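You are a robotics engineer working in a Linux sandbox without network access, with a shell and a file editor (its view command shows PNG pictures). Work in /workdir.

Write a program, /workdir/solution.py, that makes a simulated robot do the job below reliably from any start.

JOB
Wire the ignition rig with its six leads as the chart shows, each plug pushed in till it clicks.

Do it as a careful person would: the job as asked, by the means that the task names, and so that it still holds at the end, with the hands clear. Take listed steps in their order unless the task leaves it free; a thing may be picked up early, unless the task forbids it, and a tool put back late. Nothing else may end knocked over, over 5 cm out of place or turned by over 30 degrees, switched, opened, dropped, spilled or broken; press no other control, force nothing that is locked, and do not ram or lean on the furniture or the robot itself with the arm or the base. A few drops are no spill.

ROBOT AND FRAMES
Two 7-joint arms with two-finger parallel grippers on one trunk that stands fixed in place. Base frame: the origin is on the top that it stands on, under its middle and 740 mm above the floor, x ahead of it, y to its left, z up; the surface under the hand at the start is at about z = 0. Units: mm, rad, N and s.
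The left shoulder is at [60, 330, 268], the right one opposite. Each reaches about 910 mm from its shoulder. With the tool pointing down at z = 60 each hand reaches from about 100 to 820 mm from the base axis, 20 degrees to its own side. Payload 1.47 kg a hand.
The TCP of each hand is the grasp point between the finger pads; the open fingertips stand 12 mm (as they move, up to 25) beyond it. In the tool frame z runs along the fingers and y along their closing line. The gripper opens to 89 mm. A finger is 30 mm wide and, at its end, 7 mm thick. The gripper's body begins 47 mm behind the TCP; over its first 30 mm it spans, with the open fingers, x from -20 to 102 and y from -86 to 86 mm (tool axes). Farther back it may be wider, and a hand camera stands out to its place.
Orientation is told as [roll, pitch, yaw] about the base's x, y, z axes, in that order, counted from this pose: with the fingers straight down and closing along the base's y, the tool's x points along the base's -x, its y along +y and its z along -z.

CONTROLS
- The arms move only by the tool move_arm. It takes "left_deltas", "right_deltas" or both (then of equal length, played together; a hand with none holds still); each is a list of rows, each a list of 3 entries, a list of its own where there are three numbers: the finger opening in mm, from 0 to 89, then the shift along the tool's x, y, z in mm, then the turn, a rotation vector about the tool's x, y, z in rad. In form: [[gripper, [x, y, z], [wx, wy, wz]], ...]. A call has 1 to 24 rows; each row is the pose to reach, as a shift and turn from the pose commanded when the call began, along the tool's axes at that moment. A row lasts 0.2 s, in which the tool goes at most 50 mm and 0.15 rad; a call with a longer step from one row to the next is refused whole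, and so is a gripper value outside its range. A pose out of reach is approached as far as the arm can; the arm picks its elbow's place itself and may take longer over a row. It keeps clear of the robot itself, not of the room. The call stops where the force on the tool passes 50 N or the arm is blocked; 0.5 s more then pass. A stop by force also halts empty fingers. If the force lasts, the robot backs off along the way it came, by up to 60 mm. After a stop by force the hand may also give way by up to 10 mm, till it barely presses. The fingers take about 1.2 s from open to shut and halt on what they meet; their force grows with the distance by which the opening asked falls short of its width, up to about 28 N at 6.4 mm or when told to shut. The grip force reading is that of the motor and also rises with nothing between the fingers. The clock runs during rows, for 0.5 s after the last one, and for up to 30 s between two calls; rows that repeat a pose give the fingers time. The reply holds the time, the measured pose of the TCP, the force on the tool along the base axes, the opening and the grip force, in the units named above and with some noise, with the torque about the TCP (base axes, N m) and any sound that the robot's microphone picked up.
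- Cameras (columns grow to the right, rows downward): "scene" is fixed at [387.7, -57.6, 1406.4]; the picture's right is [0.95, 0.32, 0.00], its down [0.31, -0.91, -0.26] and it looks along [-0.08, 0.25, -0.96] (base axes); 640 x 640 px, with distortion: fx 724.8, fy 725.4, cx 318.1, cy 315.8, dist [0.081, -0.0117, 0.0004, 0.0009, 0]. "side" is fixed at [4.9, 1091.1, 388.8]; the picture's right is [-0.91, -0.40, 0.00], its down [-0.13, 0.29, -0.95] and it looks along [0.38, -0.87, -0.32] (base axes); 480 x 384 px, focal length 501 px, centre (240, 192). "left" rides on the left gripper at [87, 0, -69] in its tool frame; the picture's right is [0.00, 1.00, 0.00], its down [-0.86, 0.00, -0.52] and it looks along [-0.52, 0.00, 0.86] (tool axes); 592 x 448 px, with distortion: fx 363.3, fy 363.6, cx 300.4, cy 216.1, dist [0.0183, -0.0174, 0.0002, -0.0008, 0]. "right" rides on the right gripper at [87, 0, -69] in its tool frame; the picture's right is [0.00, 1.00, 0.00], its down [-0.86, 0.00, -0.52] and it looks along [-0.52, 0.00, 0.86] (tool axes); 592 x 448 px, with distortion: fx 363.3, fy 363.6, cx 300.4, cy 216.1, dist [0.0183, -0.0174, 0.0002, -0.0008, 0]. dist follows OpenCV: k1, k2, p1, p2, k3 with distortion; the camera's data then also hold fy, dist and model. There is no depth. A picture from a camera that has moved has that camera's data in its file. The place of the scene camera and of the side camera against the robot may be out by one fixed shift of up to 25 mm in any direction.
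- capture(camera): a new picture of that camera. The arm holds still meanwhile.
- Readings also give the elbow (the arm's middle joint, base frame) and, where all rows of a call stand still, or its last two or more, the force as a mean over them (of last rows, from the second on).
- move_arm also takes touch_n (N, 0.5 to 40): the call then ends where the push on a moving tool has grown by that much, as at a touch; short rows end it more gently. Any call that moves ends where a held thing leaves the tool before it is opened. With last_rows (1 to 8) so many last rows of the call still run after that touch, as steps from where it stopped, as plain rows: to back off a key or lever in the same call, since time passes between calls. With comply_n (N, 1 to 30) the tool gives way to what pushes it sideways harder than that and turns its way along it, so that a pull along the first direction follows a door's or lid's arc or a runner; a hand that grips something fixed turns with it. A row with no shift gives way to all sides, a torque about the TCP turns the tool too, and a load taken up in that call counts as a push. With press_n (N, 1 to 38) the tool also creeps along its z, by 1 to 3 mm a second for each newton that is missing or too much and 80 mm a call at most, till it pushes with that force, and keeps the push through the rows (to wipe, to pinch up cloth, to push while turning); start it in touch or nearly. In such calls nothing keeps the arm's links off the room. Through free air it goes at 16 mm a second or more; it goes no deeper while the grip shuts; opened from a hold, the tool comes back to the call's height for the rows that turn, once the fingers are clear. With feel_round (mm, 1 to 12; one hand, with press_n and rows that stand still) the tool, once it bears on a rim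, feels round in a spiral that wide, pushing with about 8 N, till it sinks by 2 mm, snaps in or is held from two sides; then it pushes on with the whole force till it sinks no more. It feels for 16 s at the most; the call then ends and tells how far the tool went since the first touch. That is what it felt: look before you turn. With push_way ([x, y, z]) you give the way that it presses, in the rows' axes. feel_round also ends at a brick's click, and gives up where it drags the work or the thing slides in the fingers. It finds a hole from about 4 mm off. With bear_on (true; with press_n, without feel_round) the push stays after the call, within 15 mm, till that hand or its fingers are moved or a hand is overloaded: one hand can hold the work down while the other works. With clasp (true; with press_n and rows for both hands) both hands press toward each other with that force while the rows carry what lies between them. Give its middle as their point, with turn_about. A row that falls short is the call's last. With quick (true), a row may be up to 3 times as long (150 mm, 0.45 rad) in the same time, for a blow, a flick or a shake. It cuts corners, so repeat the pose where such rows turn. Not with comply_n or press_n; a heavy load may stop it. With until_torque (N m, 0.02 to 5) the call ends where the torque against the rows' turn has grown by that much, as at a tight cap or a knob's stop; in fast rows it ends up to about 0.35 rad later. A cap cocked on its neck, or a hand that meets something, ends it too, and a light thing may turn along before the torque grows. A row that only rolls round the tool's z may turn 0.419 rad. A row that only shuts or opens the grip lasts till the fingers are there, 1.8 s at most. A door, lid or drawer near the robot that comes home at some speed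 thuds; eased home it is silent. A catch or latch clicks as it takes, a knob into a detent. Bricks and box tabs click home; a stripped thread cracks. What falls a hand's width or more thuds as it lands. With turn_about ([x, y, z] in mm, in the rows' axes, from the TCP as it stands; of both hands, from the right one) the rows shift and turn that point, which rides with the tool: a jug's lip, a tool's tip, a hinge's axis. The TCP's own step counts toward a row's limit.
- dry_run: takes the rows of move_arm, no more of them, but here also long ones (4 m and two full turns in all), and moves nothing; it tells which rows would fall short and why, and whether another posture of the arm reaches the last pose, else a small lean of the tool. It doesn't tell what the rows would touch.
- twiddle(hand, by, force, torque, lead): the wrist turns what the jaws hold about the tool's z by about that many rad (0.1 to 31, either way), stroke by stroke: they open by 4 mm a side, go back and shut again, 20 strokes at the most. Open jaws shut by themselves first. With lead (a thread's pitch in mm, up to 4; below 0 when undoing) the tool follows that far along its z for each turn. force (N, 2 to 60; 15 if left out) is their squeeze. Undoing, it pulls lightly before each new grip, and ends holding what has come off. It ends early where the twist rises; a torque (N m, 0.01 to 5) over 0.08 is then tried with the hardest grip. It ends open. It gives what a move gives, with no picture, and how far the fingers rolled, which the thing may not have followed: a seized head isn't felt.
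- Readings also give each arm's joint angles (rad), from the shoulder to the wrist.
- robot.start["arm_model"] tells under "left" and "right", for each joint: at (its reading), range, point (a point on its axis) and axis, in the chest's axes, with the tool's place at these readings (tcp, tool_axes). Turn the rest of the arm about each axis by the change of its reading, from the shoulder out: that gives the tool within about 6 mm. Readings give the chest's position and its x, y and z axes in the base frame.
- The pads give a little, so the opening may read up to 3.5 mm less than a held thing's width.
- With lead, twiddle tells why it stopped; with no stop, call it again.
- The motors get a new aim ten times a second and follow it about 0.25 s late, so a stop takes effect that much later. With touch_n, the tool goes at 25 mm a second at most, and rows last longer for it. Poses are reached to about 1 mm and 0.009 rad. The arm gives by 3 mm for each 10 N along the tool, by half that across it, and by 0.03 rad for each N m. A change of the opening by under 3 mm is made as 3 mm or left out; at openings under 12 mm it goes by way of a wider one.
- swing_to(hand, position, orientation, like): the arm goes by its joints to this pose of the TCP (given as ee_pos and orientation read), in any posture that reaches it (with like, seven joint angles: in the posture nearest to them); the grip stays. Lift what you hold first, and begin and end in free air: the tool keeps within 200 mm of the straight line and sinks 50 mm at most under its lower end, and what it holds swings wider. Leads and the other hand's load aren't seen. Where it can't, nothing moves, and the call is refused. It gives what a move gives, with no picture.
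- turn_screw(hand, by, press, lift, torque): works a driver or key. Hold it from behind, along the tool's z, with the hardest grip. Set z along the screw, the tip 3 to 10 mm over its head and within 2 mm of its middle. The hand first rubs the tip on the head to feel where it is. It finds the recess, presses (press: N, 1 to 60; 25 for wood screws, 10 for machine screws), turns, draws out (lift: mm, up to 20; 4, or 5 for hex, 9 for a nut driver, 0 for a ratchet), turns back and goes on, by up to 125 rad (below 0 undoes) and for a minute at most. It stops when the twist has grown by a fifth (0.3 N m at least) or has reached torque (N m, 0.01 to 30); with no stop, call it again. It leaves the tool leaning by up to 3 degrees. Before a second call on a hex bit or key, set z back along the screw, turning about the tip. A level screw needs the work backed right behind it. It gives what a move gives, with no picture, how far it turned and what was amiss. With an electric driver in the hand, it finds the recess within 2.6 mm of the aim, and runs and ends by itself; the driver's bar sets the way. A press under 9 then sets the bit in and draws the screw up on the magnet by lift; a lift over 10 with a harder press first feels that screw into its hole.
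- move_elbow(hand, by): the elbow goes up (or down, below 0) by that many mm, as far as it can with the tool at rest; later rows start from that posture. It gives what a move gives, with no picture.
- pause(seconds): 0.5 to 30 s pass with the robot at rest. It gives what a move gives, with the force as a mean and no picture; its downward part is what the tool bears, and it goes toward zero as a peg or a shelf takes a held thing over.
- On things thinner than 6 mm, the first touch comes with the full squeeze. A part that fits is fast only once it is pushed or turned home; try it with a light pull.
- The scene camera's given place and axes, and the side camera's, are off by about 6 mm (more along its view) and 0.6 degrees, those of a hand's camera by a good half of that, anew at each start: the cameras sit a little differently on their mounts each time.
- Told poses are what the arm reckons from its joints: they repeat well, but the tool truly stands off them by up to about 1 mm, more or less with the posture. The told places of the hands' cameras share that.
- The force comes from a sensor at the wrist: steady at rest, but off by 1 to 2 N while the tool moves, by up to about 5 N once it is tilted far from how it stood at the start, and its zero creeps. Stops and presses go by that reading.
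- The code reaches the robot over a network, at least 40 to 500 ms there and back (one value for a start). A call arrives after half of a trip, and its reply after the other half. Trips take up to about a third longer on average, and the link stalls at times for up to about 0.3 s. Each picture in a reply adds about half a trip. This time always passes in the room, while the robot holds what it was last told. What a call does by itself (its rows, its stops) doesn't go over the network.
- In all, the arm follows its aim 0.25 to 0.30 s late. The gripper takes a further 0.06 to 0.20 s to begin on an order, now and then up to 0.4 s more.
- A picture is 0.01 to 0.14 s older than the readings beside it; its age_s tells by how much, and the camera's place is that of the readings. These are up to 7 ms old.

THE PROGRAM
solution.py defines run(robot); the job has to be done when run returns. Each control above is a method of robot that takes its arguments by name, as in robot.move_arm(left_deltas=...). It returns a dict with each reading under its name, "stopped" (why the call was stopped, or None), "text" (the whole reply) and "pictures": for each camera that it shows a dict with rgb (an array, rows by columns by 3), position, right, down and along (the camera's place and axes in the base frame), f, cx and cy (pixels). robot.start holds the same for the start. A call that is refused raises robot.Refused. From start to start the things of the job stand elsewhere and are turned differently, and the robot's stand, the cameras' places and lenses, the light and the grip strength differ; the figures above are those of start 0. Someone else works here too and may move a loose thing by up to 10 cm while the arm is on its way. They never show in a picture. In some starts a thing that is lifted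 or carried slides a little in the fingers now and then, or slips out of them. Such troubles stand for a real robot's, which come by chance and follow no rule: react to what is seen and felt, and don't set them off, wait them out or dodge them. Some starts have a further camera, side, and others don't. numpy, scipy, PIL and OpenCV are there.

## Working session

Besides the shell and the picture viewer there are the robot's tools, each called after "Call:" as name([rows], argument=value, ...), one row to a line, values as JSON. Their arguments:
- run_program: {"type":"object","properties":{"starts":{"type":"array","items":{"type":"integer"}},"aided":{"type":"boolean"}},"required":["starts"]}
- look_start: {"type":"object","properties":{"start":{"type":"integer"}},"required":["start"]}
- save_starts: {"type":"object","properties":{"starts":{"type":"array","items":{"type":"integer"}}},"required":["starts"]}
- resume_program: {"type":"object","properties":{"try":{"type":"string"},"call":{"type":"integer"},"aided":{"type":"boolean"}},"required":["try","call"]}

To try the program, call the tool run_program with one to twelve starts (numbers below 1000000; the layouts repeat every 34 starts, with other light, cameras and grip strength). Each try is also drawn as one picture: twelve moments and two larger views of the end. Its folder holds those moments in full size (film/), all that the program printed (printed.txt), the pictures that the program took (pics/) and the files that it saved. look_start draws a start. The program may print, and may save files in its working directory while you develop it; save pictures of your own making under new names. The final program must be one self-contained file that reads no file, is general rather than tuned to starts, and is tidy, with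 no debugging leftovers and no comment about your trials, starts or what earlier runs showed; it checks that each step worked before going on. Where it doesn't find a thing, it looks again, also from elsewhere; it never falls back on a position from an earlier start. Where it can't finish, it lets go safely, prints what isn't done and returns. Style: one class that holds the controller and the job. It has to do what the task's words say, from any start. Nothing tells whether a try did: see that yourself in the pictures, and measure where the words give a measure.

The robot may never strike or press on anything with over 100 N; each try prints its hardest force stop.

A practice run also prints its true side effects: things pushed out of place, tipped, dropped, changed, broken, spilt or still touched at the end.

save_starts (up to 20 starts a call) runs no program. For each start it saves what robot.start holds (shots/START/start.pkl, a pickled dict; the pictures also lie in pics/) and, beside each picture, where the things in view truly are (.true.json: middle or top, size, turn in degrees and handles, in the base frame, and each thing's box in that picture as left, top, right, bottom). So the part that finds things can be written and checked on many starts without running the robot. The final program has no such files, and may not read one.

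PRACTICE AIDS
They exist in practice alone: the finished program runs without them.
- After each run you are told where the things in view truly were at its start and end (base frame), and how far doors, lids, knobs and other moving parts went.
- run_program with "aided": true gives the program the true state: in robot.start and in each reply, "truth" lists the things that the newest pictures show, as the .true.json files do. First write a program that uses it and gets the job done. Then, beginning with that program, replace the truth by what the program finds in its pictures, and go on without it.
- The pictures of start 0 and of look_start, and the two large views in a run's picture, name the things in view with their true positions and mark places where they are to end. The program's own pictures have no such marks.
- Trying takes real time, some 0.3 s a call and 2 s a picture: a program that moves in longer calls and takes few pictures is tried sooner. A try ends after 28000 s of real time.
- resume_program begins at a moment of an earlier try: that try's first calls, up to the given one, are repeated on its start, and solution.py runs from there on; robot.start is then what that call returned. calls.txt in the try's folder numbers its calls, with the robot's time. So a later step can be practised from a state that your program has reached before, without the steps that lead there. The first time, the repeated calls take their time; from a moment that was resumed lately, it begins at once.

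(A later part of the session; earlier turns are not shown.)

Call:
run_program(starts=[36,42,43,46,47,49,50,51,53,54,56,58])

```text
start 36: the program ran to its end; ended at 1770 s after 897 calls; force stops 1, the hardest at 50 N; side effects: none; picture: runs/012_start36/film.png
truly, at the start (base frame, mm): spark lead middle [351.0, 637.0, 2.0]; orange plug middle [331.0, 529.0, 7.0], turned -111.0 degrees; orange plug middle [373.0, 530.0, 7.0], turned -90.0 degrees; spark lead middle [426.0, 683.0, 2.0]; orange plug middle [414.0, 574.0, 7.0], turned -107.0 degrees; orange plug middle [456.0, 578.0, 7.0], turned -86.0 degrees; spark lead middle [286.0, -166.0, 2.0]; orange plug middle [322.0, -63.0, 7.0], turned -145.0 degrees; orange plug middle [359.0, -85.0, 7.0], turned -118.0 degrees; spark lead middle [517.0, -157.0, 2.0]; orange plug middle [465.0, -61.0, 7.0], turned -98.0 degrees; orange plug middle [505.0, -49.0, 7.0], turned -70.0 degrees; red lead middle [149.0, 596.0, 2.0]; red plug middle [177.0, 493.0, 7.0], turned -109.0 degrees; red plug middle [215.0, 512.0, 7.0], turned -67.0 degrees; blue lead middle [209.0, -147.0, 2.0]
truly, at the end (base frame, mm): spark lead middle [336.0, 345.0, 73.0]; orange plug middle [273.0, 292.0, 52.0], turned 77.0 degrees; orange plug middle [349.0, 300.0, 52.0], turned -89.0 degrees; spark lead middle [298.0, 341.0, 71.0]; orange plug middle [273.0, 264.0, 52.0], turned 100.0 degrees; orange plug middle [349.0, 400.0, 54.0], turned 73.0 degrees; spark lead middle [282.0, 161.0, 63.0]; orange plug middle [273.0, 236.0, 52.0], turned -144.0 degrees; orange plug middle [349.0, 100.0, 52.0], turned -82.0 degrees; spark lead middle [322.0, 238.0, 61.0]; orange plug middle [349.0, 200.0, 52.0], turned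 45.0 degrees; orange plug middle [273.0, 208.0, 52.0], turned -92.0 degrees; red lead middle [240.0, 359.0, 56.0]; red plug middle [273.0, 320.0, 54.0], turned -48.0 degrees; red plug middle [282.0, 409.0, 55.0], turned -21.0 degrees; blue lead middle [249.0, 155.0, 63.0]
7.9    refined [330.41 249.79  -0.48  -0.3 ] [-3.04 -0.05  4.31  0.54  1.03 -0.01]
1737.9    seated D [-0.37  0.25  0.13] 0.86 3 0
1737.9    cord [array([-57., -42.,  41.]), array([ 19., -50.,  41.])] score 0.32 top 99
1737.9 look left [-25. 100.  40.] cost 2.4
1743.0    swing right [-0.79 -0.95  0.    2.15  0.    1.95 -0.52] off [ 0.04 -0.   -0.02  0.   -0.01  0.    0.03] 
1746.9    swing left [ 1.4  -0.98 -1.32  1.87 -0.35  1.93 -2.02] off [-0.  0. -0. -0.  0.  0. -0.] 
1750.5    seated B [0.1  0.14 1.06] 0.88 3 0
1750.5    seated 1 [0.2  0.03 0.75] 0.73 3 0
1750.5    seated A [ 0.15 -0.39  2.2 ] 0.84 3 0
1750.5    seated 2 [-0.08 -0.1   0.11] 0.77 3 0
1750.5    seated 3V [ 0.12 -0.23 -0.24] 0.73 3 0
1750.5    seated C [-0.11 -0.17 -0.05] 0.82 3 0
1750.5    seated 4 [ 0.28 -0.14  0.26] 0.87 3 0
1750.5    seated D [-0.07  0.55  0.96] 0.91 3 0
1750.5    seated 3 [-0.07 -0.03  0.29] 0.88 3 0
1750.5    seated SW [0.18 0.06 0.51] 0.96 3 0
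1750.5    cord [array([-57., -42.,  41.]), array([ 19., -50.,  41.])] score 0.68 top 101
1750.5    cord [array([ 19., 150.,  41.]), array([-57.,  14.,  41.])] score 0.58 top 187
1750.5    cord [array([-48., 157.,  41.]), array([-57.,  70.,  41.])] score 0.51 top 99
1750.5 look left [ -25. -100.   40.] cost 0.4
1758.5    swing left [ 0.55 -0.17 -0.52  2.1   0.39  1.65 -2.36] off [ 0.01 -0.01 -0.01  0.   -0.01 -0.    0.01] 
1762.8    seated B [-0.1  -0.34  0.94] 0.95 3 0
1762.8    seated 1 [-0.13  0.37 -1.21] 0.80 3 0
1762.8    seated A [-0.1   2.54 -0.78] 0.76 2 0
1762.8    seated 2 [-0.33 -0.32  0.69] 0.84 3 0
1762.8    seated battery [-0.28  1.46  0.87] 0.65 1 0
1762.8    seated 3V [ 0.2  -0.44  0.5 ] 0.57 2 0
1762.8    seated C [-0.02 -0.17  0.26] 0.92 3 0
1762.8    seated 4 [ 0.26 -0.2   0.8 ] 0.85 3 0
1762.8    seated D [0.09 0.09 0.43] 0.88 3 0
1762.8    seated 3 [-0.08 -0.01 -0.1 ] 0.86 3 0
1762.8    seated SW [ 0.22 -0.13  0.07] 0.94 3 0
1762.8    cord [array([-57., -42.,  41.]), array([ 19., -50.,  41.])] score 0.63 top 103
1762.8    cord [array([-57.,  14.,  41.]), array([ 19., 150.,  41.])] score 0.55 top 98
1762.8    cord [array([-48., 157.,  41.]), array([-57.,  70.,  41.])] score 0.51 top 99
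1762.8    cord [array([ -48., -157.,   41.]), array([-57., -70.,  41.])] score 0.39 top 106
1769.7    swing left [ 1.9  -0.95  0.    2.15  0.    1.95 -1.5 ] off [-0.03 -0.    0.01  0.    0.01  0.   -0.02] 
.
.
.
.
.
.
.
.
.
.
.
.
.
.
.
.
.
.
.
.
.
.
.
.
.
.
.
.
.
.
.
.
.
.
.
.
.
.
.
.
.
.
.
.
.
.
.
.
.
.
.
.
.
.
.
.
.
.
.
.

start 42: the program ran to its end; ended at 1844 s after 892 calls; force stops 0; side effects: none; picture: runs/012_start42/film.png
truly, at the start (base frame, mm): spark lead middle [308.0, 656.0, 2.0]; orange plug middle [307.0, 547.0, 7.0], turned -102.0 degrees; orange plug middle [348.0, 554.0, 7.0], turned -81.0 degrees; spark lead middle [496.0, 614.0, 2.0]; orange plug middle [504.0, 505.0, 7.0], turned -97.0 degrees; orange plug middle [544.0, 516.0, 7.0], turned -76.0 degrees; spark lead middle [283.0, -114.0, 2.0]; orange plug middle [291.0, -5.0, 7.0], turned -130.0 degrees; orange plug middle [332.0, -16.0, 7.0], turned -103.0 degrees; spark lead middle [426.0, -147.0, 2.0]; orange plug middle [420.0, -38.0, 7.0], turned -123.0 degrees; orange plug middle [461.0, -44.0, 7.0], turned -95.0 degrees; red lead middle [165.0, 641.0, 2.0]; red plug middle [141.0, 537.0, 7.0], turned -137.0 degrees; red plug middle [183.0, 536.0, 7.0], turned -95.0 degrees; blue lead middle [208.0, -160.0, 2.0]
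truly, at the end (base frame, mm): spark lead middle [297.0, 334.0, 79.0]; orange plug middle [273.0, 264.0, 53.0], turned 36.0 degrees; orange plug middle [349.0, 400.0, 53.0], turned -58.0 degrees; spark lead middle [282.0, 326.0, 61.0]; orange plug middle [349.0, 300.0, 52.0], turned -86.0 degrees; orange plug middle [273.0, 292.0, 52.0], turned 111.0 degrees; spark lead middle [331.0, 148.0, 77.0]; orange plug middle [273.0, 208.0, 52.0], turned 53.0 degrees; orange plug middle [349.0, 200.0, 52.0], turned -105.0 degrees; spark lead middle [287.0, 159.0, 60.0]; orange plug middle [273.0, 236.0, 52.0], turned -48.0 degrees; orange plug middle [349.0, 100.0, 52.0], turned 141.0 degrees; red lead middle [235.0, 369.0, 53.0]; red plug middle [272.0, 321.0, 55.0], turned -94.0 degrees; red plug middle [282.0, 408.0, 54.0], turned 57.0 degrees; blue lead middle [248.0, 155.0, 61.0]
4  0.2 ] 0.74 3 0
1814.1    seated SW [ 0.01 -0.47  1.39] 0.85 3 0
1814.1    cord [array([ 19., -50.,  41.]), array([-57., -42.,  41.])] score 0.38 top 104
1814.1 look left [-25. 100.  40.] cost 0.6
1821.4    swing left [ 1.4  -0.98 -1.32  1.88 -0.35  1.93 -2.02] off [-0.    0.   -0.   -0.    0.   -0.   -0.01] 
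1825.2    seated B [0.31 0.26 0.54] 0.85 3 0
1825.2    seated 1 [ 0.07 -0.11 -0.8 ] 0.76 3 0
1825.2    seated A [0.05 0.16 1.11] 0.84 3 0
1825.2    seated 2 [0.05 0.06 1.23] 0.77 3 0
1825.2    seated 3V [-0.1   0.38  0.64] 0.94 3 0
1825.2    seated C [ 0.47 -0.31 -1.25] 0.94 3 0
1825.2    seated 4 [ 0.14 -0.04 -0.87] 0.86 3 0
1825.2    seated D [ 0.21 -0.1  -0.42] 0.87 3 0
1825.2    seated 3 [ 0.06 -0.04 -0.69] 0.87 3 0
1825.2    seated SW [-0.22 -0.23 -0.48] 0.83 3 0
1825.2    cord [array([-57.,  70.,  41.]), array([-48., 157.,  41.])] score 0.70 top 96
1825.2    cord [array([-57.,  14.,  41.]), array([ 19., 150.,  41.])] score 0.66 top 93
1825.2    cord [array([  19., -150.,   41.]), array([-57., -14.,  41.])] score 0.44 top 114
1825.2    cord [array([ 19., -50.,  41.]), array([-57., -42.,  41.])] score 0.31 top 104
1825.2 look left [ -25. -100.   40.] cost 0.4
1833.2    swing left [ 0.55 -0.17 -0.52  2.1   0.39  1.65 -2.36] off [ 0.02 -0.   -0.02 -0.   -0.01  0.    0.01] 
1836.9    seated B [ 0.15 -0.08  1.5 ] 0.94 3 0
1836.9    seated 1 [0.18 0.42 0.03] 0.70 3 0
1836.9    seated A [ 0.37 -0.11  1.64] 0.78 2 0
1836.9    seated 2 [0.26 0.21 1.2 ] 0.89 3 0
1836.9    seated battery [-0.62  1.77  1.53] 0.59 1 0
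1836.9    seated 3V [0.01 0.84 0.56] 0.49 2 0
1836.9    seated C [0.16 0.01 1.04] 0.89 3 0
1836.9    seated 4 [0.31 0.29 0.29] 0.87 3 0
1836.9    seated D [0.32 0.19 0.86] 0.83 3 0
1836.9    seated 3 [0.14 0.21 0.65] 0.82 3 0
1836.9    seated SW [ 0.12 -0.03  0.78] 0.86 3 0
1836.9    cord [array([-57.,  70.,  41.]), array([-48., 157.,  41.])] score 0.70 top 96
1836.9    cord [array([ 19., -50.,  41.]), array([-57., -42.,  41.])] score 0.63 top 108
1836.9    cord [array([ -48., -158.,   41.]), array([-57., -70.,  41.])] score 0.59 top 97
1836.9    cord [array([-57.,  14.,  41.]), array([ 19., 150.,  41.])] score 0.53 top 93
1836.9    cord [array([  19., -150.,   41.]), array([-57., -14.,  41.])] score 0.35 top 114
1844.0    swing left [ 1.74 -0.95  0.    2.15  0.    1.95 -1.5 ] off [-0.03 -0.    0.01  0.    0.01  0.   -0.02] 
.
.
.
.
.
.
.
.
.
.
.
.
.
.
.
.
.
.
.
.
.
.
.
.
.
.
.
.
.
.
.
.
.
.
.
.
.
.
.
.
.
.
.
.
.
.
.
.
.
.
.
.
.
.
.
.
.
.
.
.

start 43: the program ran to its end; ended at 1322 s after 690 calls; force stops 0; side effects: none; picture: runs/012_start43/film.png
truly, at the start (base frame, mm): spark lead middle [605.0, 464.0, 2.0]; orange plug middle [521.0, 395.0, 7.0], turned -151.0 degrees; orange plug middle [554.0, 368.0, 7.0], turned -130.0 degrees; spark lead middle [774.0, 402.0, 2.0]; orange plug middle [694.0, 328.0, 7.0], turned -148.0 degrees; orange plug middle [728.0, 303.0, 7.0], turned -127.0 degrees; spark lead middle [137.0, -174.0, 2.0]; orange plug middle [175.0, -71.0, 7.0], turned -147.0 degrees; orange plug middle [211.0, -93.0, 7.0], turned -119.0 degrees; spark lead middle [311.0, -141.0, 2.0]; orange plug middle [414.0, -103.0, 7.0], turned 164.0 degrees; orange plug middle [421.0, -145.0, 7.0], turned -169.0 degrees; red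 lead middle [422.0, 483.0, 2.0]; red plug middle [374.0, 388.0, 7.0], turned -151.0 degrees; red plug middle [414.0, 376.0, 7.0], turned -110.0 degrees; blue lead middle [124.0, -64.0, 2.0]
truly, at the end (base frame, mm): spark lead middle [482.0, 227.0, 102.0]; orange plug middle [459.0, 177.0, 52.0], turned -129.0 degrees; orange plug middle [400.0, 225.0, 52.0], turned -126.0 degrees; spark lead middle [461.0, 195.0, 78.0]; orange plug middle [530.0, 248.0, 52.0], turned 103.0 degrees; orange plug middle [380.0, 206.0, 52.0], turned 33.0 degrees; spark lead middle [301.0, 120.0, 66.0]; orange plug middle [360.0, 186.0, 52.0], turned 34.0 degrees; orange plug middle [318.0, 36.0, 52.0], turned 124.0 degrees; spark lead middle [328.0, 172.0, 70.0]; orange plug middle [388.0, 107.0, 52.0], turned -152.0 degrees; orange plug middle [340.0, 166.0, 52.0], turned -116.0 degrees; red lead middle [458.0, 252.0, 153.0]; red plug middle [488.0, 301.0, 54.0], turned 34.0 degrees; red plug middle [419.0, 246.0, 55.0], turned 134.0 degrees; blue lead middle [321.0, 76.0, 124.0]
[array([-57., -14.,  41.]), array([  19., -150.,   41.])] score 0.66 top 99
1289.8 look right [-25. 100.  40.] cost 0.9
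1300.8    swing right [-0.12  0.1   1.14  2.08 -0.56  0.42  0.64] off [ 0.03 -0.01 -0.04  0.    0.02 -0.01 -0.01] 
1304.1    refined [ 410.1   155.22    1.22 -786.51] [-0.58  3.1   1.63  0.62  6.71 -1.84]
1304.1    seated B [-0.5  -0.38 -0.46] 0.85 3 0
1304.1    seated 1 [-0.52 -0.59 -1.46] 0.75 3 0
1304.1    seated A [-0.4  -0.13 -0.2 ] 0.53 3 0
1304.1    seated 2 [-0.95 -0.15 -1.64] 0.88 3 0
1304.1    seated 3V [-1.09  0.25 -1.04] 0.92 3 0
1304.1    seated C [-1.01 -0.95 -1.55] 0.93 3 0
1304.1    seated 4 [-1.49 -0.45 -1.66] 0.68 3 0
1304.1    seated D [-1.16 -1.24 -0.24] 0.85 2 0
1304.1    seated 3 [-1.15 -0.49 -1.25] 0.88 3 0
1304.1    seated switch [-1.6  -0.5   0.32] 0.78 2 0
1304.1    seated SW [-1.93 -1.14 -1.5 ] 0.71 3 0
1304.1    cord [array([ -48., -157.,   41.]), array([-57., -70.,  41.])] score 0.77 top 169
1304.1    cord [array([-48., 157.,  41.]), array([-57.,  70.,  41.])] score 0.75 top 221
1304.1    cord [array([-57., -14.,  41.]), array([  19., -150.,   41.])] score 0.66 top 99
1304.1    cord [array([-57., -42.,  41.]), array([ 19., -50.,  41.])] score 0.57 top 110
1304.1 look right [ -25. -100.   40.] cost 0.7
1311.5    swing right [ 0.99 -0.66  0.15  2.71 -0.27  0.48  0.56] off [-0.02 -0.    0.02  0.    0.03 -0.01 -0.02] 
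1314.8    refined [ 410.05  155.22    1.12 -786.72] [-0.46  2.97  1.72  0.72  6.59 -1.54]
1314.8    seated B [0.05 0.4  0.04] 0.83 3 0
1314.8    seated 1 [-0.32  0.34 -1.38] 0.70 3 0
1314.8    seated 2 [-0.31  0.37 -0.66] 0.89 3 0
1314.8    seated 3V [-1.19  0.55 -0.02] 0.57 1 0
1314.8    seated C [-0.8   0.44  0.12] 0.87 3 0
1314.8    seated 4 [-0.54  0.05  0.  ] 0.79 3 0
1314.8    seated D [-0.46 -0.06  0.71] 0.82 3 0
1314.8    seated 3 [-0.44  0.15 -0.64] 0.88 3 0
1314.8    seated SW [-0.84 -0.28 -0.4 ] 0.89 3 0
1314.8    cord [array([-48., 157.,  41.]), array([-57.,  70.,  41.])] score 0.75 top 221
1314.8    cord [array([-57., -70.,  41.]), array([ -48., -157.,   41.])] score 0.74 top 169
1314.8    cord [array([-57., -42.,  41.]), array([ 19., -50.,  41.])] score 0.74 top 106
1314.8    cord [array([-57., -14.,  41.]), array([  19., -150.,   41.])] score 0.53 top 99
1322.3    swing right [ 0.16 -0.95  0.    2.15  0.    1.95  0.6 ] off [-0.02 -0.    0.    0.    0.01 -0.   -0.01] 
.
.
.
.
.
.
.
.
.
.
.
.
.
.
.
.
.
.
.
.
.
.
.
.
.
.
.
.
.
.
.
.
.
.
.
.
.
.
.
.
.
.
.
.
.
.
.
.
.
.
.
.
.
.
.
.
.
.
.
.

start 46: the program ran to its end; ended at 1360 s after 693 calls; force stops 1, the hardest at 50 N; side effects: none; picture: runs/012_start46/film.png
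truly, at the start (base frame, mm): spark lead middle [387.0, 630.0, 2.0]; orange plug middle [345.0, 530.0, 7.0], turned -124.0 degrees; orange plug middle [386.0, 521.0, 7.0], turned -103.0 degrees; spark lead middle [571.0, 627.0, 2.0]; orange plug middle [503.0, 541.0, 7.0], turned -139.0 degrees; orange plug middle [541.0, 522.0, 7.0], turned -118.0 degrees; spark lead middle [379.0, -136.0, 2.0]; orange plug middle [320.0, -44.0, 7.0], turned -93.0 degrees; orange plug middle [359.0, -29.0, 7.0], turned -66.0 degrees; spark lead middle [492.0, -161.0, 2.0]; orange plug middle [431.0, -71.0, 7.0], turned -92.0 degrees; orange plug middle [469.0, -54.0, 7.0], turned -64.0 degrees; red lead middle [142.0, 619.0, 2.0]; red plug middle [125.0, 513.0, 7.0], turned -134.0 degrees; red plug middle [167.0, 515.0, 7.0], turned -92.0 degrees; blue lead middle [198.0, -119.0, 2.0]
truly, at the end (base frame, mm): spark lead middle [329.0, 344.0, 66.0]; orange plug middle [273.0, 292.0, 52.0], turned 32.0 degrees; orange plug middle [349.0, 300.0, 52.0], turned -103.0 degrees; spark lead middle [330.0, 322.0, 122.0]; orange plug middle [349.0, 400.0, 55.0], turned -96.0 degrees; orange plug middle [273.0, 264.0, 53.0], turned -13.0 degrees; spark lead middle [316.0, 146.0, 73.0]; orange plug middle [273.0, 208.0, 52.0], turned 46.0 degrees; orange plug middle [349.0, 200.0, 52.0], turned -149.0 degrees; spark lead middle [273.0, 149.0, 89.0]; orange plug middle [349.0, 100.0, 52.0], turned -78.0 degrees; orange plug middle [273.0, 236.0, 52.0], turned 132.0 degrees; red lead middle [244.0, 357.0, 56.0]; red plug middle [273.0, 320.0, 54.0], turned 41.0 degrees; red plug middle [282.0, 408.0, 55.0], turned 2.0 degrees; blue lead middle [260.0, 180.0, 72.0]
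0.94 -0.48] 0.95 3 0
1320.3    cord [array([-57., -70.,  41.]), array([ -48., -158.,   41.])] score 0.74 top 102
1320.3    cord [array([ 19., -50.,  41.]), array([-57., -42.,  41.])] score 0.56 top 101
1320.3    cord [array([-57., -14.,  41.]), array([  19., -150.,   41.])] score 0.32 top 133
1320.3 look left [-25. 100.  40.] cost 2.0
1330.9    swing right [-0.79 -0.95  0.    2.15  0.    1.95 -1.5 ] off [ 0.03  0.   -0.01 -0.   -0.01  0.    0.02] 
1333.5    swing left [ 1.4  -0.98 -1.32  1.87 -0.35  1.93 -2.02] off [-0.  0.  0.  0.  0. -0. -0.] 
1336.9    seated B [-0.14 -0.59  0.4 ] 0.62 3 0
1336.9    seated 1 [-0.45 -0.81 -0.58] 0.77 3 0
1336.9    seated A [-0.52 -0.48  2.69] 0.70 3 0
1336.9    seated 2 [-0.64 -0.91  0.73] 0.75 3 0
1336.9    seated 3V [-0.37 -0.93 -0.62] 0.74 3 0
1336.9    seated C [-0.08 -1.2  -0.85] 0.94 3 0
1336.9    seated 4 [-0.39 -1.19 -0.97] 0.59 3 0
1336.9    seated D [-0.2  -1.69 -0.75] 0.76 3 0
1336.9    seated 3 [-0.41 -0.94 -0.51] 0.64 3 0
1336.9    seated SW [-1.06 -1.35 -0.9 ] 0.81 3 0
1336.9    cord [array([ 19., 150.,  41.]), array([-57.,  14.,  41.])] score 0.67 top 162
1336.9    cord [array([-57., -70.,  41.]), array([ -48., -158.,   41.])] score 0.59 top 102
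1336.9    cord [array([ 19., -50.,  41.]), array([-57., -42.,  41.])] score 0.45 top 101
1336.9 look left [ -25. -100.   40.] cost 0.4
1348.1    swing left [ 0.55 -0.17 -0.52  2.1   0.39  1.65 -2.36] off [ 0.02 -0.01 -0.02  0.   -0.   -0.    0.  ] 
1351.6    seated B [ 0.2   0.13 -0.42] 0.98 3 0
1351.6    seated 1 [-0.03 -0.37 -0.48] 0.75 3 0
1351.6    seated A [-0.07  0.94  1.83] 0.70 2 0
1351.6    seated 2 [-0.27 -0.41  1.42] 0.84 3 0
1351.6    seated battery [0.34 0.3  0.16] 0.75 1 0
1351.6    seated 3V [-0.17 -0.5   0.62] 0.55 3 0
1351.6    seated C [-0.05 -0.26  0.53] 0.80 3 0
1351.6    seated 4 [-0.04 -0.59  0.57] 0.67 3 0
1351.6    seated D [ 0.25 -0.43  0.5 ] 0.87 3 0
1351.6    seated 3 [ 0.11 -0.42 -0.14] 0.55 3 0
1351.6    seated SW [-0.76 -0.91  1.15] 0.84 3 0
1351.6    cord [array([-57., -70.,  41.]), array([ -48., -158.,   41.])] score 0.64 top 102
1351.6    cord [array([-57., -42.,  41.]), array([ 19., -50.,  41.])] score 0.57 top 99
1351.6    cord [array([ 19., 150.,  41.]), array([-57.,  14.,  41.])] score 0.53 top 162
1360.1    swing left [ 1.9  -0.95  0.    2.15  0.    1.95 -1.5 ] off [-0.03 -0.    0.01  0.    0.01  0.   -0.02] 
.
.
.
.
.
.
.
.
.
.
.
.
.
.
.
.
.
.
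.
.
.
.
.
.
.
.
.
.
.
.
.
.
.
.
.
.
.
.
.
.
.
.
.
.
.
.
.
.
.
.
.
.
.
.
.
.
.
.
.
.

start 47: the program ran to its end; ended at 3081 s after 1528 calls; force stops 0; side effects: none; picture: runs/012_start47/film.png
truly, at the start (base frame, mm): spark lead middle [709.0, 465.0, 2.0]; orange plug middle [623.0, 398.0, 7.0], turned -153.0 degrees; orange plug middle [655.0, 370.0, 7.0], turned -132.0 degrees; spark lead middle [765.0, 367.0, 2.0]; orange plug middle [696.0, 283.0, 7.0], turned -140.0 degrees; orange plug middle [733.0, 262.0, 7.0], turned -120.0 degrees; spark lead middle [182.0, -161.0, 2.0]; orange plug middle [214.0, -57.0, 7.0], turned -143.0 degrees; orange plug middle [251.0, -77.0, 7.0], turned -116.0 degrees; spark lead middle [293.0, -234.0, 2.0]; orange plug middle [321.0, -128.0, 7.0], turned -141.0 degrees; orange plug middle [358.0, -147.0, 7.0], turned -114.0 degrees; red lead middle [604.0, 489.0, 2.0]; red plug middle [501.0, 458.0, 7.0], turned 163.0 degrees; red plug middle [521.0, 421.0, 7.0], turned -156.0 degrees; blue lead middle [120.0, -62.0, 2.0]
truly, at the end (base frame, mm): spark lead middle [428.0, 203.0, 78.0]; orange plug middle [530.0, 248.0, 52.0], turned -110.0 degrees; orange plug middle [380.0, 206.0, 52.0], turned 13.0 degrees; spark lead middle [422.0, 241.0, 62.0]; orange plug middle [459.0, 177.0, 52.0], turned -137.0 degrees; orange plug middle [400.0, 225.0, 52.0], turned 4.0 degrees; spark lead middle [399.0, 171.0, 58.0]; orange plug middle [340.0, 166.0, 52.0], turned 76.0 degrees; orange plug middle [388.0, 107.0, 52.0], turned 43.0 degrees; spark lead middle [388.0, 82.0, 93.0]; orange plug middle [317.0, 36.0, 52.0], turned -3.0 degrees; orange plug middle [360.0, 186.0, 52.0], turned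 -104.0 degrees; red lead middle [485.0, 236.0, 124.0]; red plug middle [488.0, 300.0, 55.0], turned -122.0 degrees; red plug middle [419.0, 245.0, 54.0], turned -126.0 degrees; blue lead middle [296.0, 90.0, 58.0]
ed B [-0.13  0.02 -0.62] 0.51 3 0
3055.9    seated A [ 0.65  0.06 -0.1 ] 0.90 3 0
3055.9    seated 2 [-0.27 -0.02 -0.91] 0.73 3 0
3055.9    seated 4 [ 0.12  0.87 -0.18] 0.59 2 0
3055.9    seated 3 [-0.18  0.41  0.45] 0.63 3 0
3055.9    seated SW [-0.56  0.25  0.19] 0.51 1 0
3055.9    seated 1 [ 0.17  0.06 -0.73] 0.65 3 0
3055.9    seated 3V [ 0.03  0.51 -0.94] 0.91 3 0
3055.9    cord [array([  19., -150.,   41.]), array([-57., -14.,  41.])] score 0.59 top 106
3055.9    cord [array([ 19., 150.,  41.]), array([-57.,  14.,  41.])] score 0.45 top 100
3055.9 look left [-25. 100.  40.] cost 0.2
3060.2    swing left [ 0.34 -0.47  0.41  2.42 -0.52  1.16  1.72] off [ 0.01  0.   -0.   -0.   -0.   -0.    0.  ] 
3064.2    seated B [0.31 0.48 2.74] 0.75 3 0
3064.2    seated A [-0.38  0.41  1.07] 0.72 3 0
3064.2    seated 2 [0.2  0.44 0.89] 0.89 3 0
3064.2    seated C [-0.79 -0.72 -3.21] 0.73 3 0
3064.2    seated 4 [-0.93 -0.3  -1.95] 0.72 3 0
3064.2    seated D [0.59 0.91 2.18] 0.89 2 0
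3064.2    seated 3 [-0.41  0.14 -0.98] 0.62 3 0
3064.2    seated switch [-0.12 -0.63  1.15] 0.82 2 0
3064.2    seated SW [0.27 0.81 0.9 ] 0.88 3 0
3064.2    seated 1 [0.39 0.58 1.18] 0.83 3 0
3064.2    seated 3V [ 0.04  0.17 -0.94] 0.73 3 0
3064.2    cord [array([-57.,  70.,  41.]), array([-48., 158.,  41.])] score 0.70 top 159
3064.2    cord [array([  19., -150.,   41.]), array([-57., -14.,  41.])] score 0.59 top 106
3064.2    cord [array([ 19., 150.,  41.]), array([-57.,  14.,  41.])] score 0.36 top 100
3064.2 look left [ -25. -100.   40.] cost 0.4
3069.5    swing left [ 0.38 -1.37  0.79  2.76  0.35  1.13  0.72] off [ 0.01  0.01 -0.    0.   -0.02 -0.01  0.01] 
3073.4    seated B [-0.55  0.86  1.05] 0.92 3 0
3073.4    seated 2 [-0.17  0.71  1.13] 0.84 3 0
3073.4    seated C [-0.23  0.93  1.86] 0.89 3 0
3073.4    seated 4 [-0.04  0.94  0.91] 0.86 3 0
3073.4    seated D [0.28 0.92 2.03] 0.88 3 0
3073.4    seated 3 [-0.26  1.06 -0.42] 0.61 3 0
3073.4    seated SW [0.05 0.77 1.18] 0.95 3 0
3073.4    seated 1 [0.02 0.6  0.42] 0.87 3 0
3073.4    seated 3V [-0.5   0.1   2.75] 0.66 3 0
3073.4    cord [array([-57., -14.,  41.]), array([  19., -150.,   41.])] score 0.75 top 109
3073.4    cord [array([-57.,  70.,  41.]), array([-48., 158.,  41.])] score 0.56 top 159
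3080.6    swing left [-0.95 -0.95  0.    2.15  0.    1.95  0.35] off [ 0.02 -0.   -0.01 -0.   -0.01  0.    0.01] 
.
.
.
.
.
.
.
.
.
.
.
.
.
.
.
.
.
.
.
.
.
.
.
.
.
.
.
.
.
.
.
.
.
.
.
.
.
.
.
.
.
.
.
.
.
.
.
.
.
.
.
.
.
.
.
.
.
.
.
.

start 49: the program ran to its end; ended at 1661 s after 713 calls; force stops 0; side effects: none; picture: runs/012_start49/film.png
truly, at the start (base frame, mm): spark lead middle [95.0, 111.0, 2.0]; orange plug middle [186.0, 51.0, 7.0], turned -44.0 degrees; orange plug middle [202.0, 90.0, 7.0], turned -23.0 degrees; spark lead middle [250.0, 141.0, 2.0]; orange plug middle [352.0, 104.0, 7.0], turned -30.0 degrees; orange plug middle [359.0, 146.0, 7.0], turned -10.0 degrees; spark lead middle [729.0, -439.0, 2.0]; orange plug middle [635.0, -382.0, 7.0], turned -67.0 degrees; orange plug middle [664.0, -351.0, 7.0], turned -40.0 degrees; spark lead middle [743.0, -344.0, 2.0]; orange plug middle [664.0, -269.0, 7.0], turned -79.0 degrees; orange plug middle [698.0, -245.0, 7.0], turned -52.0 degrees; red lead middle [103.0, -53.0, 2.0]; red plug middle [135.0, -155.0, 7.0], turned -107.0 degrees; red plug middle [172.0, -135.0, 7.0], turned -65.0 degrees; blue lead middle [612.0, -461.0, 2.0]
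truly, at the end (base frame, mm): spark lead middle [288.0, -129.0, 101.0]; orange plug middle [317.0, -36.0, 52.0], turned 19.0 degrees; orange plug middle [360.0, -186.0, 52.0], turned 60.0 degrees; spark lead middle [329.0, -129.0, 58.0]; orange plug middle [388.0, -107.0, 52.0], turned -28.0 degrees; orange plug middle [340.0, -166.0, 53.0], turned 165.0 degrees; spark lead middle [399.0, -170.0, 58.0]; orange plug middle [459.0, -177.0, 52.0], turned 58.0 degrees; orange plug middle [400.0, -226.0, 52.0], turned -42.0 degrees; spark lead middle [449.0, -267.0, 76.0]; orange plug middle [530.0, -248.0, 52.0], turned 73.0 degrees; orange plug middle [380.0, -206.0, 52.0], turned -168.0 degrees; red lead middle [305.0, -71.0, 91.0]; red plug middle [320.0, -146.0, 55.0], turned 102.0 degrees; red plug middle [265.0, -78.0, 54.0], turned 108.0 degrees; blue lead middle [460.0, -235.0, 60.0]
  6.7]
1602.9    press -0.5 [-0.9 -0.6  9.3]
1604.2    press 4.3 [-1.  -0.7 10.4]
1605.5    press 3.3 [-1.5 -0.8 14.2]
1606.7    press 0.9 [-0.3 -0.4  8.3]
1608.1    heard snap
1608.1    press -0.7 [-0.8 -0.7 10.9]
1609.3 RESULT SW True 12.8
1620.8 look right [ -25. -239.   20.] cost 0.4
1631.1    seated 2 [ 0.31 -0.43  0.53] 0.72 2 0
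1631.1    seated C [-0.31  0.29  0.91] 0.87 3 0
1631.1    seated 4 [-0.27  0.21 -0.15] 0.56 3 0
1631.1    seated D [-0.15  0.06  1.51] 0.78 3 0
1631.1    seated 3 [-1.34  1.38 -3.14] 0.42 3 0
1631.1    seated SW [-0.2   0.23  0.03] 0.90 3 0
1631.1    cord [array([-57., -14.,  41.]), array([  19., -150.,   41.])] score 0.53 top 126
1631.1    cord [array([ 19., 150.,  41.]), array([-57.,  14.,  41.])] score 0.31 top 107
1631.1 look right [-25. 100.  40.] cost 0.4
1636.2    swing right [ 0.86 -0.21  0.46  2.15 -0.47  1.54  2.19] off [-0. -0. -0.  0. -0. -0.  0.] 
1642.1    seated B [-0.08  0.37  0.69] 0.82 3 0
1642.1    seated 1 [0.82 0.36 1.32] 0.72 3 0
1642.1    seated A [-0.35  0.55 -0.57] 0.68 3 0
1642.1    seated 2 [-0.02  0.35 -0.11] 0.78 3 0
1642.1    seated 3V [-0.17  0.5   0.03] 0.85 3 0
1642.1    seated C [ 0.21  0.15 -0.7 ] 0.66 2 0
1642.1    seated 4 [ 0.16  0.07 -1.35] 0.87 3 0
1642.1    seated 3 [ 0.02  0.11 -0.53] 0.87 3 0
1642.1    seated SW [0.48 0.39 0.  ] 0.18 1 0
1642.1    cord [array([-57., -14.,  41.]), array([  19., -150.,   41.])] score 0.42 top 126
1642.1 look right [ -25. -100.   40.] cost 0.2
1653.7    seated B [-0.34  0.69  0.49] 0.94 3 0
1653.7    seated 1 [-0.54  0.62 -0.2 ] 0.86 3 0
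1653.7    seated A [-0.22  0.41  0.49] 0.89 2 0
1653.7    seated 2 [-0.74  0.47 -0.49] 0.85 3 0
1653.7    seated battery [-0.7   0.79  0.3 ] 0.93 2 0
1653.7    seated 3V [-0.79  0.48  1.24] 0.77 3 0
1653.7    seated C [-0.33  0.41  0.85] 0.88 3 0
1653.7    seated 4 [-0.46  0.47 -0.25] 0.77 3 0
1653.7    seated D [-0.43  0.29  0.09] 0.85 3 0
1653.7    seated 3 [-0.47  0.4  -0.08] 0.87 3 0
1653.7    seated SW [-0.29  0.07 -0.21] 0.91 3 0
1653.7    cord [array([ -48., -158.,   41.]), array([-57., -70.,  41.])] score 0.58 top 104
1653.7    cord [array([ 19., -50.,  41.]), array([-57., -42.,  41.])] score 0.42 top 93
1653.7    cord [array([-57., -14.,  41.]), array([  19., -150.,   41.])] score 0.34 top 126
1661.1    swing right [-0.95 -0.95  0.    2.15  0.    1.95  1.38] off [-0.  0.  0. -0.  0.  0.  0.] 
.
.
.
.
.
.
.
.
.
.
.
.
.
.
.
.
.
.
.
.
.
.
.
.
.
.
.
.
.
.
.
.
.
.
.
.
.
.
.
.
.
.
.
.
.
.
.
.
.
.
.
.
.
.
.
.
.
.
.
.

start 50: the program ran to its end; ended at 1262 s after 671 calls; force stops 0; side effects: none; picture: runs/012_start50/film.png
truly, at the start (base frame, mm): spark lead middle [162.0, 112.0, 2.0]; orange plug middle [237.0, 34.0, 7.0], turned -23.0 degrees; orange plug middle [261.0, 67.0, 7.0], turned -13.0 degrees; spark lead middle [204.0, 180.0, 2.0]; orange plug middle [282.0, 104.0, 7.0], turned -55.0 degrees; orange plug middle [305.0, 139.0, 7.0], turned -34.0 degrees; spark lead middle [720.0, -372.0, 4.0]; orange plug middle [610.0, -360.0, 7.0], turned -102.0 degrees; orange plug middle [625.0, -320.0, 7.0], turned -107.0 degrees; spark lead middle [749.0, -372.0, 4.0]; orange plug middle [713.0, -269.0, 7.0], turned -83.0 degrees; orange plug middle [754.0, -263.0, 7.0], turned -83.0 degrees; red lead middle [72.0, 95.0, 2.0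]; red plug middle [145.0, 12.0, 7.0], turned -121.0 degrees; red plug middle [160.0, 45.0, 7.0], turned 27.0 degrees; blue lead middle [603.0, -526.0, 2.0]
truly, at the end (base frame, mm): spark lead middle [311.0, -121.0, 74.0]; orange plug middle [388.0, -107.0, 53.0], turned -59.0 degrees; orange plug middle [340.0, -166.0, 52.0], turned -27.0 degrees; spark lead middle [311.0, -121.0, 73.0]; orange plug middle [317.0, -36.0, 52.0], turned 145.0 degrees; orange plug middle [360.0, -186.0, 52.0], turned 4.0 degrees; spark lead middle [436.0, -204.0, 77.0]; orange plug middle [530.0, -248.0, 52.0], turned 78.0 degrees; orange plug middle [380.0, -206.0, 52.0], turned 125.0 degrees; spark lead middle [395.0, -222.0, 61.0]; orange plug middle [459.0, -178.0, 52.0], turned -53.0 degrees; orange plug middle [399.0, -226.0, 52.0], turned 51.0 degrees; red lead middle [251.0, -144.0, 81.0]; red plug middle [320.0, -147.0, 54.0], turned -92.0 degrees; red plug middle [265.0, -78.0, 54.0], turned 44.0 degrees; blue lead middle [442.0, -218.0, 85.0]
.4    seated 2 [ 0.66  0.49 -1.06] 0.68 3 0
1234.4    seated 3V [ 1.18  0.15 -0.4 ] 0.63 2 0
1234.4    seated C [ 0.77  0.88 -0.88] 0.58 3 0
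1234.4    seated 4 [ 0.7   0.18 -0.85] 0.87 3 0
1234.4    seated D [0.78 0.34 0.49] 0.93 3 0
1234.4    seated 3 [ 0.7   0.78 -1.88] 0.75 3 0
1234.4    seated SW [ 0.86  0.42 -0.37] 0.94 3 0
1234.4    cord [array([ -48., -157.,   41.]), array([-57., -70.,  41.])] score 0.81 top 102
1234.4    cord [array([  19., -150.,   41.]), array([-57., -14.,  41.])] score 0.50 top 105
1234.4    cord [array([ 19., 150.,  41.]), array([-57.,  14.,  41.])] score 0.32 top 102
1234.4 look right [-25. 100.  40.] cost 0.4
1240.3    swing right [ 0.86 -0.21  0.46  2.15 -0.47  1.53  2.19] off [-0. -0.  0.  0. -0. -0. -0.] 
1243.3    seated B [0.55 0.05 1.94] 0.85 3 0
1243.3    seated 1 [0.94 0.03 0.05] 0.59 3 0
1243.3    seated A [ 0.86 -0.09  1.1 ] 0.78 3 0
1243.3    seated 2 [ 0.63  0.08 -0.06] 0.60 3 0
1243.3    seated 3V [ 0.35 -0.14  1.28] 0.79 3 0
1243.3    seated C [0.7  0.29 1.  ] 0.83 3 0
1243.3    seated 4 [ 0.51 -0.02  0.6 ] 0.52 3 0
1243.3    seated 3 [0.89 0.08 0.19] 0.84 3 0
1243.3    seated SW [-0.17 -0.14  0.  ] 0.26 1 0
1243.3    cord [array([ -48., -157.,   41.]), array([-57., -70.,  41.])] score 0.81 top 102
1243.3    cord [array([19., 50., 41.]), array([-57.,  42.,  41.])] score 0.55 top 102
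1243.3    cord [array([  19., -150.,   41.]), array([-57., -14.,  41.])] score 0.40 top 105
1243.3 look right [ -25. -100.   40.] cost 0.2
1253.3    seated B [1.18 0.19 1.62] 0.93 3 0
1253.3    seated 1 [ 1.11  0.11 -0.09] 0.74 3 0
1253.3    seated A [ 1.37 -0.21  0.73] 0.89 2 0
1253.3    seated 2 [ 1.01  0.24 -0.02] 0.71 3 0
1253.3    seated battery [ 1.53  0.53 -0.05] 0.86 2 0
1253.3    seated 3V [ 1.27 -0.18  0.05] 0.80 3 0
1253.3    seated C [1.06 0.   1.83] 0.57 3 0
1253.3    seated 4 [ 1.07  0.28 -0.19] 0.78 3 0
1253.3    seated D [0.61 0.27 1.37] 0.84 3 0
1253.3    seated 3 [1.39 0.33 0.12] 0.93 3 0
1253.3    seated SW [1.2  0.13 0.72] 0.94 3 0
1253.3    cord [array([-57., -70.,  41.]), array([ -48., -157.,   41.])] score 0.78 top 101
1253.3    cord [array([  19., -150.,   41.]), array([-57., -14.,  41.])] score 0.53 top 122
1253.3    cord [array([19., 50., 41.]), array([-57.,  42.,  41.])] score 0.44 top 102
1262.0    swing right [-0.95 -0.95  0.    2.15  0.    1.95  1.38] off [ 0. -0. -0.  0.  0. -0. -0.] 
.
.
.
.
.
.
.
.
.
.
.
.
.
.
.
.
.
.
.
.
.
.
.
.
.
.
.
.
.
.
.
.
.
.
.
.
.
.
.
.
.
.
.
.
.
.
.
.
.
.
.
.
.
.
.
.
.
.
.
.

start 51: the program ran to its end; ended at 2015 s after 907 calls; force stops 0; side effects: none; picture: runs/012_start51/film.png
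truly, at the start (base frame, mm): spark lead middle [352.0, 612.0, 2.0]; orange plug middle [305.0, 514.0, 7.0], turned -126.0 degrees; orange plug middle [346.0, 503.0, 7.0], turned -105.0 degrees; spark lead middle [450.0, 607.0, 2.0]; orange plug middle [423.0, 501.0, 7.0], turned -115.0 degrees; orange plug middle [465.0, 498.0, 7.0], turned -95.0 degrees; spark lead middle [409.0, -134.0, 5.0]; orange plug middle [329.0, -58.0, 7.0], turned -56.0 degrees; orange plug middle [366.0, -36.0, 7.0], turned -54.0 degrees; spark lead middle [413.0, -100.0, 2.0]; orange plug middle [464.0, -1.0, 7.0], turned -95.0 degrees; orange plug middle [494.0, -29.0, 7.0], turned -61.0 degrees; red lead middle [169.0, 627.0, 2.0]; red plug middle [167.0, 520.0, 7.0], turned -125.0 degrees; red plug middle [209.0, 527.0, 7.0], turned -83.0 degrees; blue lead middle [221.0, -120.0, 2.0]
truly, at the end (base frame, mm): spark lead middle [283.0, 351.0, 72.0]; orange plug middle [349.0, 400.0, 52.0], turned -3.0 degrees; orange plug middle [273.0, 264.0, 53.0], turned -9.0 degrees; spark lead middle [311.0, 333.0, 52.0]; orange plug middle [349.0, 300.0, 52.0], turned -92.0 degrees; orange plug middle [273.0, 292.0, 52.0], turned 2.0 degrees; spark lead middle [285.0, 148.0, 65.0]; orange plug middle [273.0, 236.0, 52.0], turned -129.0 degrees; orange plug middle [349.0, 100.0, 52.0], turned -88.0 degrees; spark lead middle [272.0, 216.0, 64.0]; orange plug middle [349.0, 200.0, 52.0], turned -107.0 degrees; orange plug middle [273.0, 208.0, 52.0], turned 4.0 degrees; red lead middle [231.0, 368.0, 66.0]; red plug middle [273.0, 321.0, 54.0], turned -129.0 degrees; red plug middle [281.0, 408.0, 56.0], turned 3.0 degrees; blue lead middle [312.0, 128.0, 137.0]
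.93] 0.51 3 0
1983.1    seated SW [ 0.13 -0.03  0.53] 0.95 3 0
1983.1    cord [array([-57., -70.,  41.]), array([ -48., -158.,   41.])] score 0.78 top 195
1983.1    cord [array([-48., 158.,  41.]), array([-57.,  70.,  41.])] score 0.73 top 97
1983.1    cord [array([-57., -14.,  41.]), array([  19., -150.,   41.])] score 0.60 top 115
1983.1 look left [-25. 100.  40.] cost 0.6
1990.8    swing left [ 1.4  -0.98 -1.32  1.88 -0.35  1.93 -2.02] off [ 0.  0. -0. -0.  0.  0. -0.] 
1995.2    seated B [ 0.76 -0.43  0.04] 0.76 3 0
1995.2    seated 1 [ 0.46 -0.13 -0.31] 0.83 3 0
1995.2    seated A [0.39 0.28 0.44] 0.85 3 0
1995.2    seated 2 [ 0.3  -0.2   0.22] 0.87 3 0
1995.2    seated 3V [0.43 0.17 0.04] 0.93 3 0
1995.2    seated C [ 0.69 -0.54 -0.96] 0.94 3 0
1995.2    seated 4 [ 0.64 -1.21 -1.11] 0.51 3 0
1995.2    seated D [ 0.53 -0.41 -0.53] 0.92 3 0
1995.2    seated 3 [ 0.37 -0.41 -0.62] 0.84 3 0
1995.2    seated SW [ 0.39 -0.55 -1.48] 0.97 3 0
1995.2    cord [array([-57., -70.,  41.]), array([ -48., -158.,   41.])] score 0.62 top 195
1995.2    cord [array([-48., 158.,  41.]), array([-57.,  70.,  41.])] score 0.61 top 103
1995.2    cord [array([-57., -14.,  41.]), array([  19., -150.,   41.])] score 0.48 top 115
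1995.2    cord [array([ 19., -50.,  41.]), array([-57., -42.,  41.])] score 0.32 top 99
1995.2 look left [ -25. -100.   40.] cost 0.4
2002.8    swing left [ 0.55 -0.17 -0.52  2.1   0.39  1.65 -2.36] off [ 0.02 -0.   -0.02 -0.   -0.   -0.   -0.  ] 
2008.3    seated B [ 0.41 -0.13  0.42] 0.95 3 0
2008.3    seated 1 [ 0.65 -0.01  0.38] 0.82 3 0
2008.3    seated A [0.5  0.63 0.65] 0.74 2 0
2008.3    seated 2 [0.23 0.13 1.42] 0.84 3 0
2008.3    seated battery [-1.4   1.69  1.29] 0.65 1 0
2008.3    seated 3V [0.52 0.24 1.54] 0.86 3 0
2008.3    seated C [ 0.33 -0.08  0.7 ] 0.83 3 0
2008.3    seated 4 [ 0.67 -0.04  1.04] 0.86 3 0
2008.3    seated D [0.44 0.42 1.03] 0.86 3 0
2008.3    seated 3 [0.64 0.15 1.55] 0.82 3 0
2008.3    seated SW [0.63 0.08 0.51] 0.88 3 0
2008.3    cord [array([-48., 158.,  41.]), array([-57.,  70.,  41.])] score 0.61 top 103
2008.3    cord [array([-57., -70.,  41.]), array([ -48., -158.,   41.])] score 0.50 top 195
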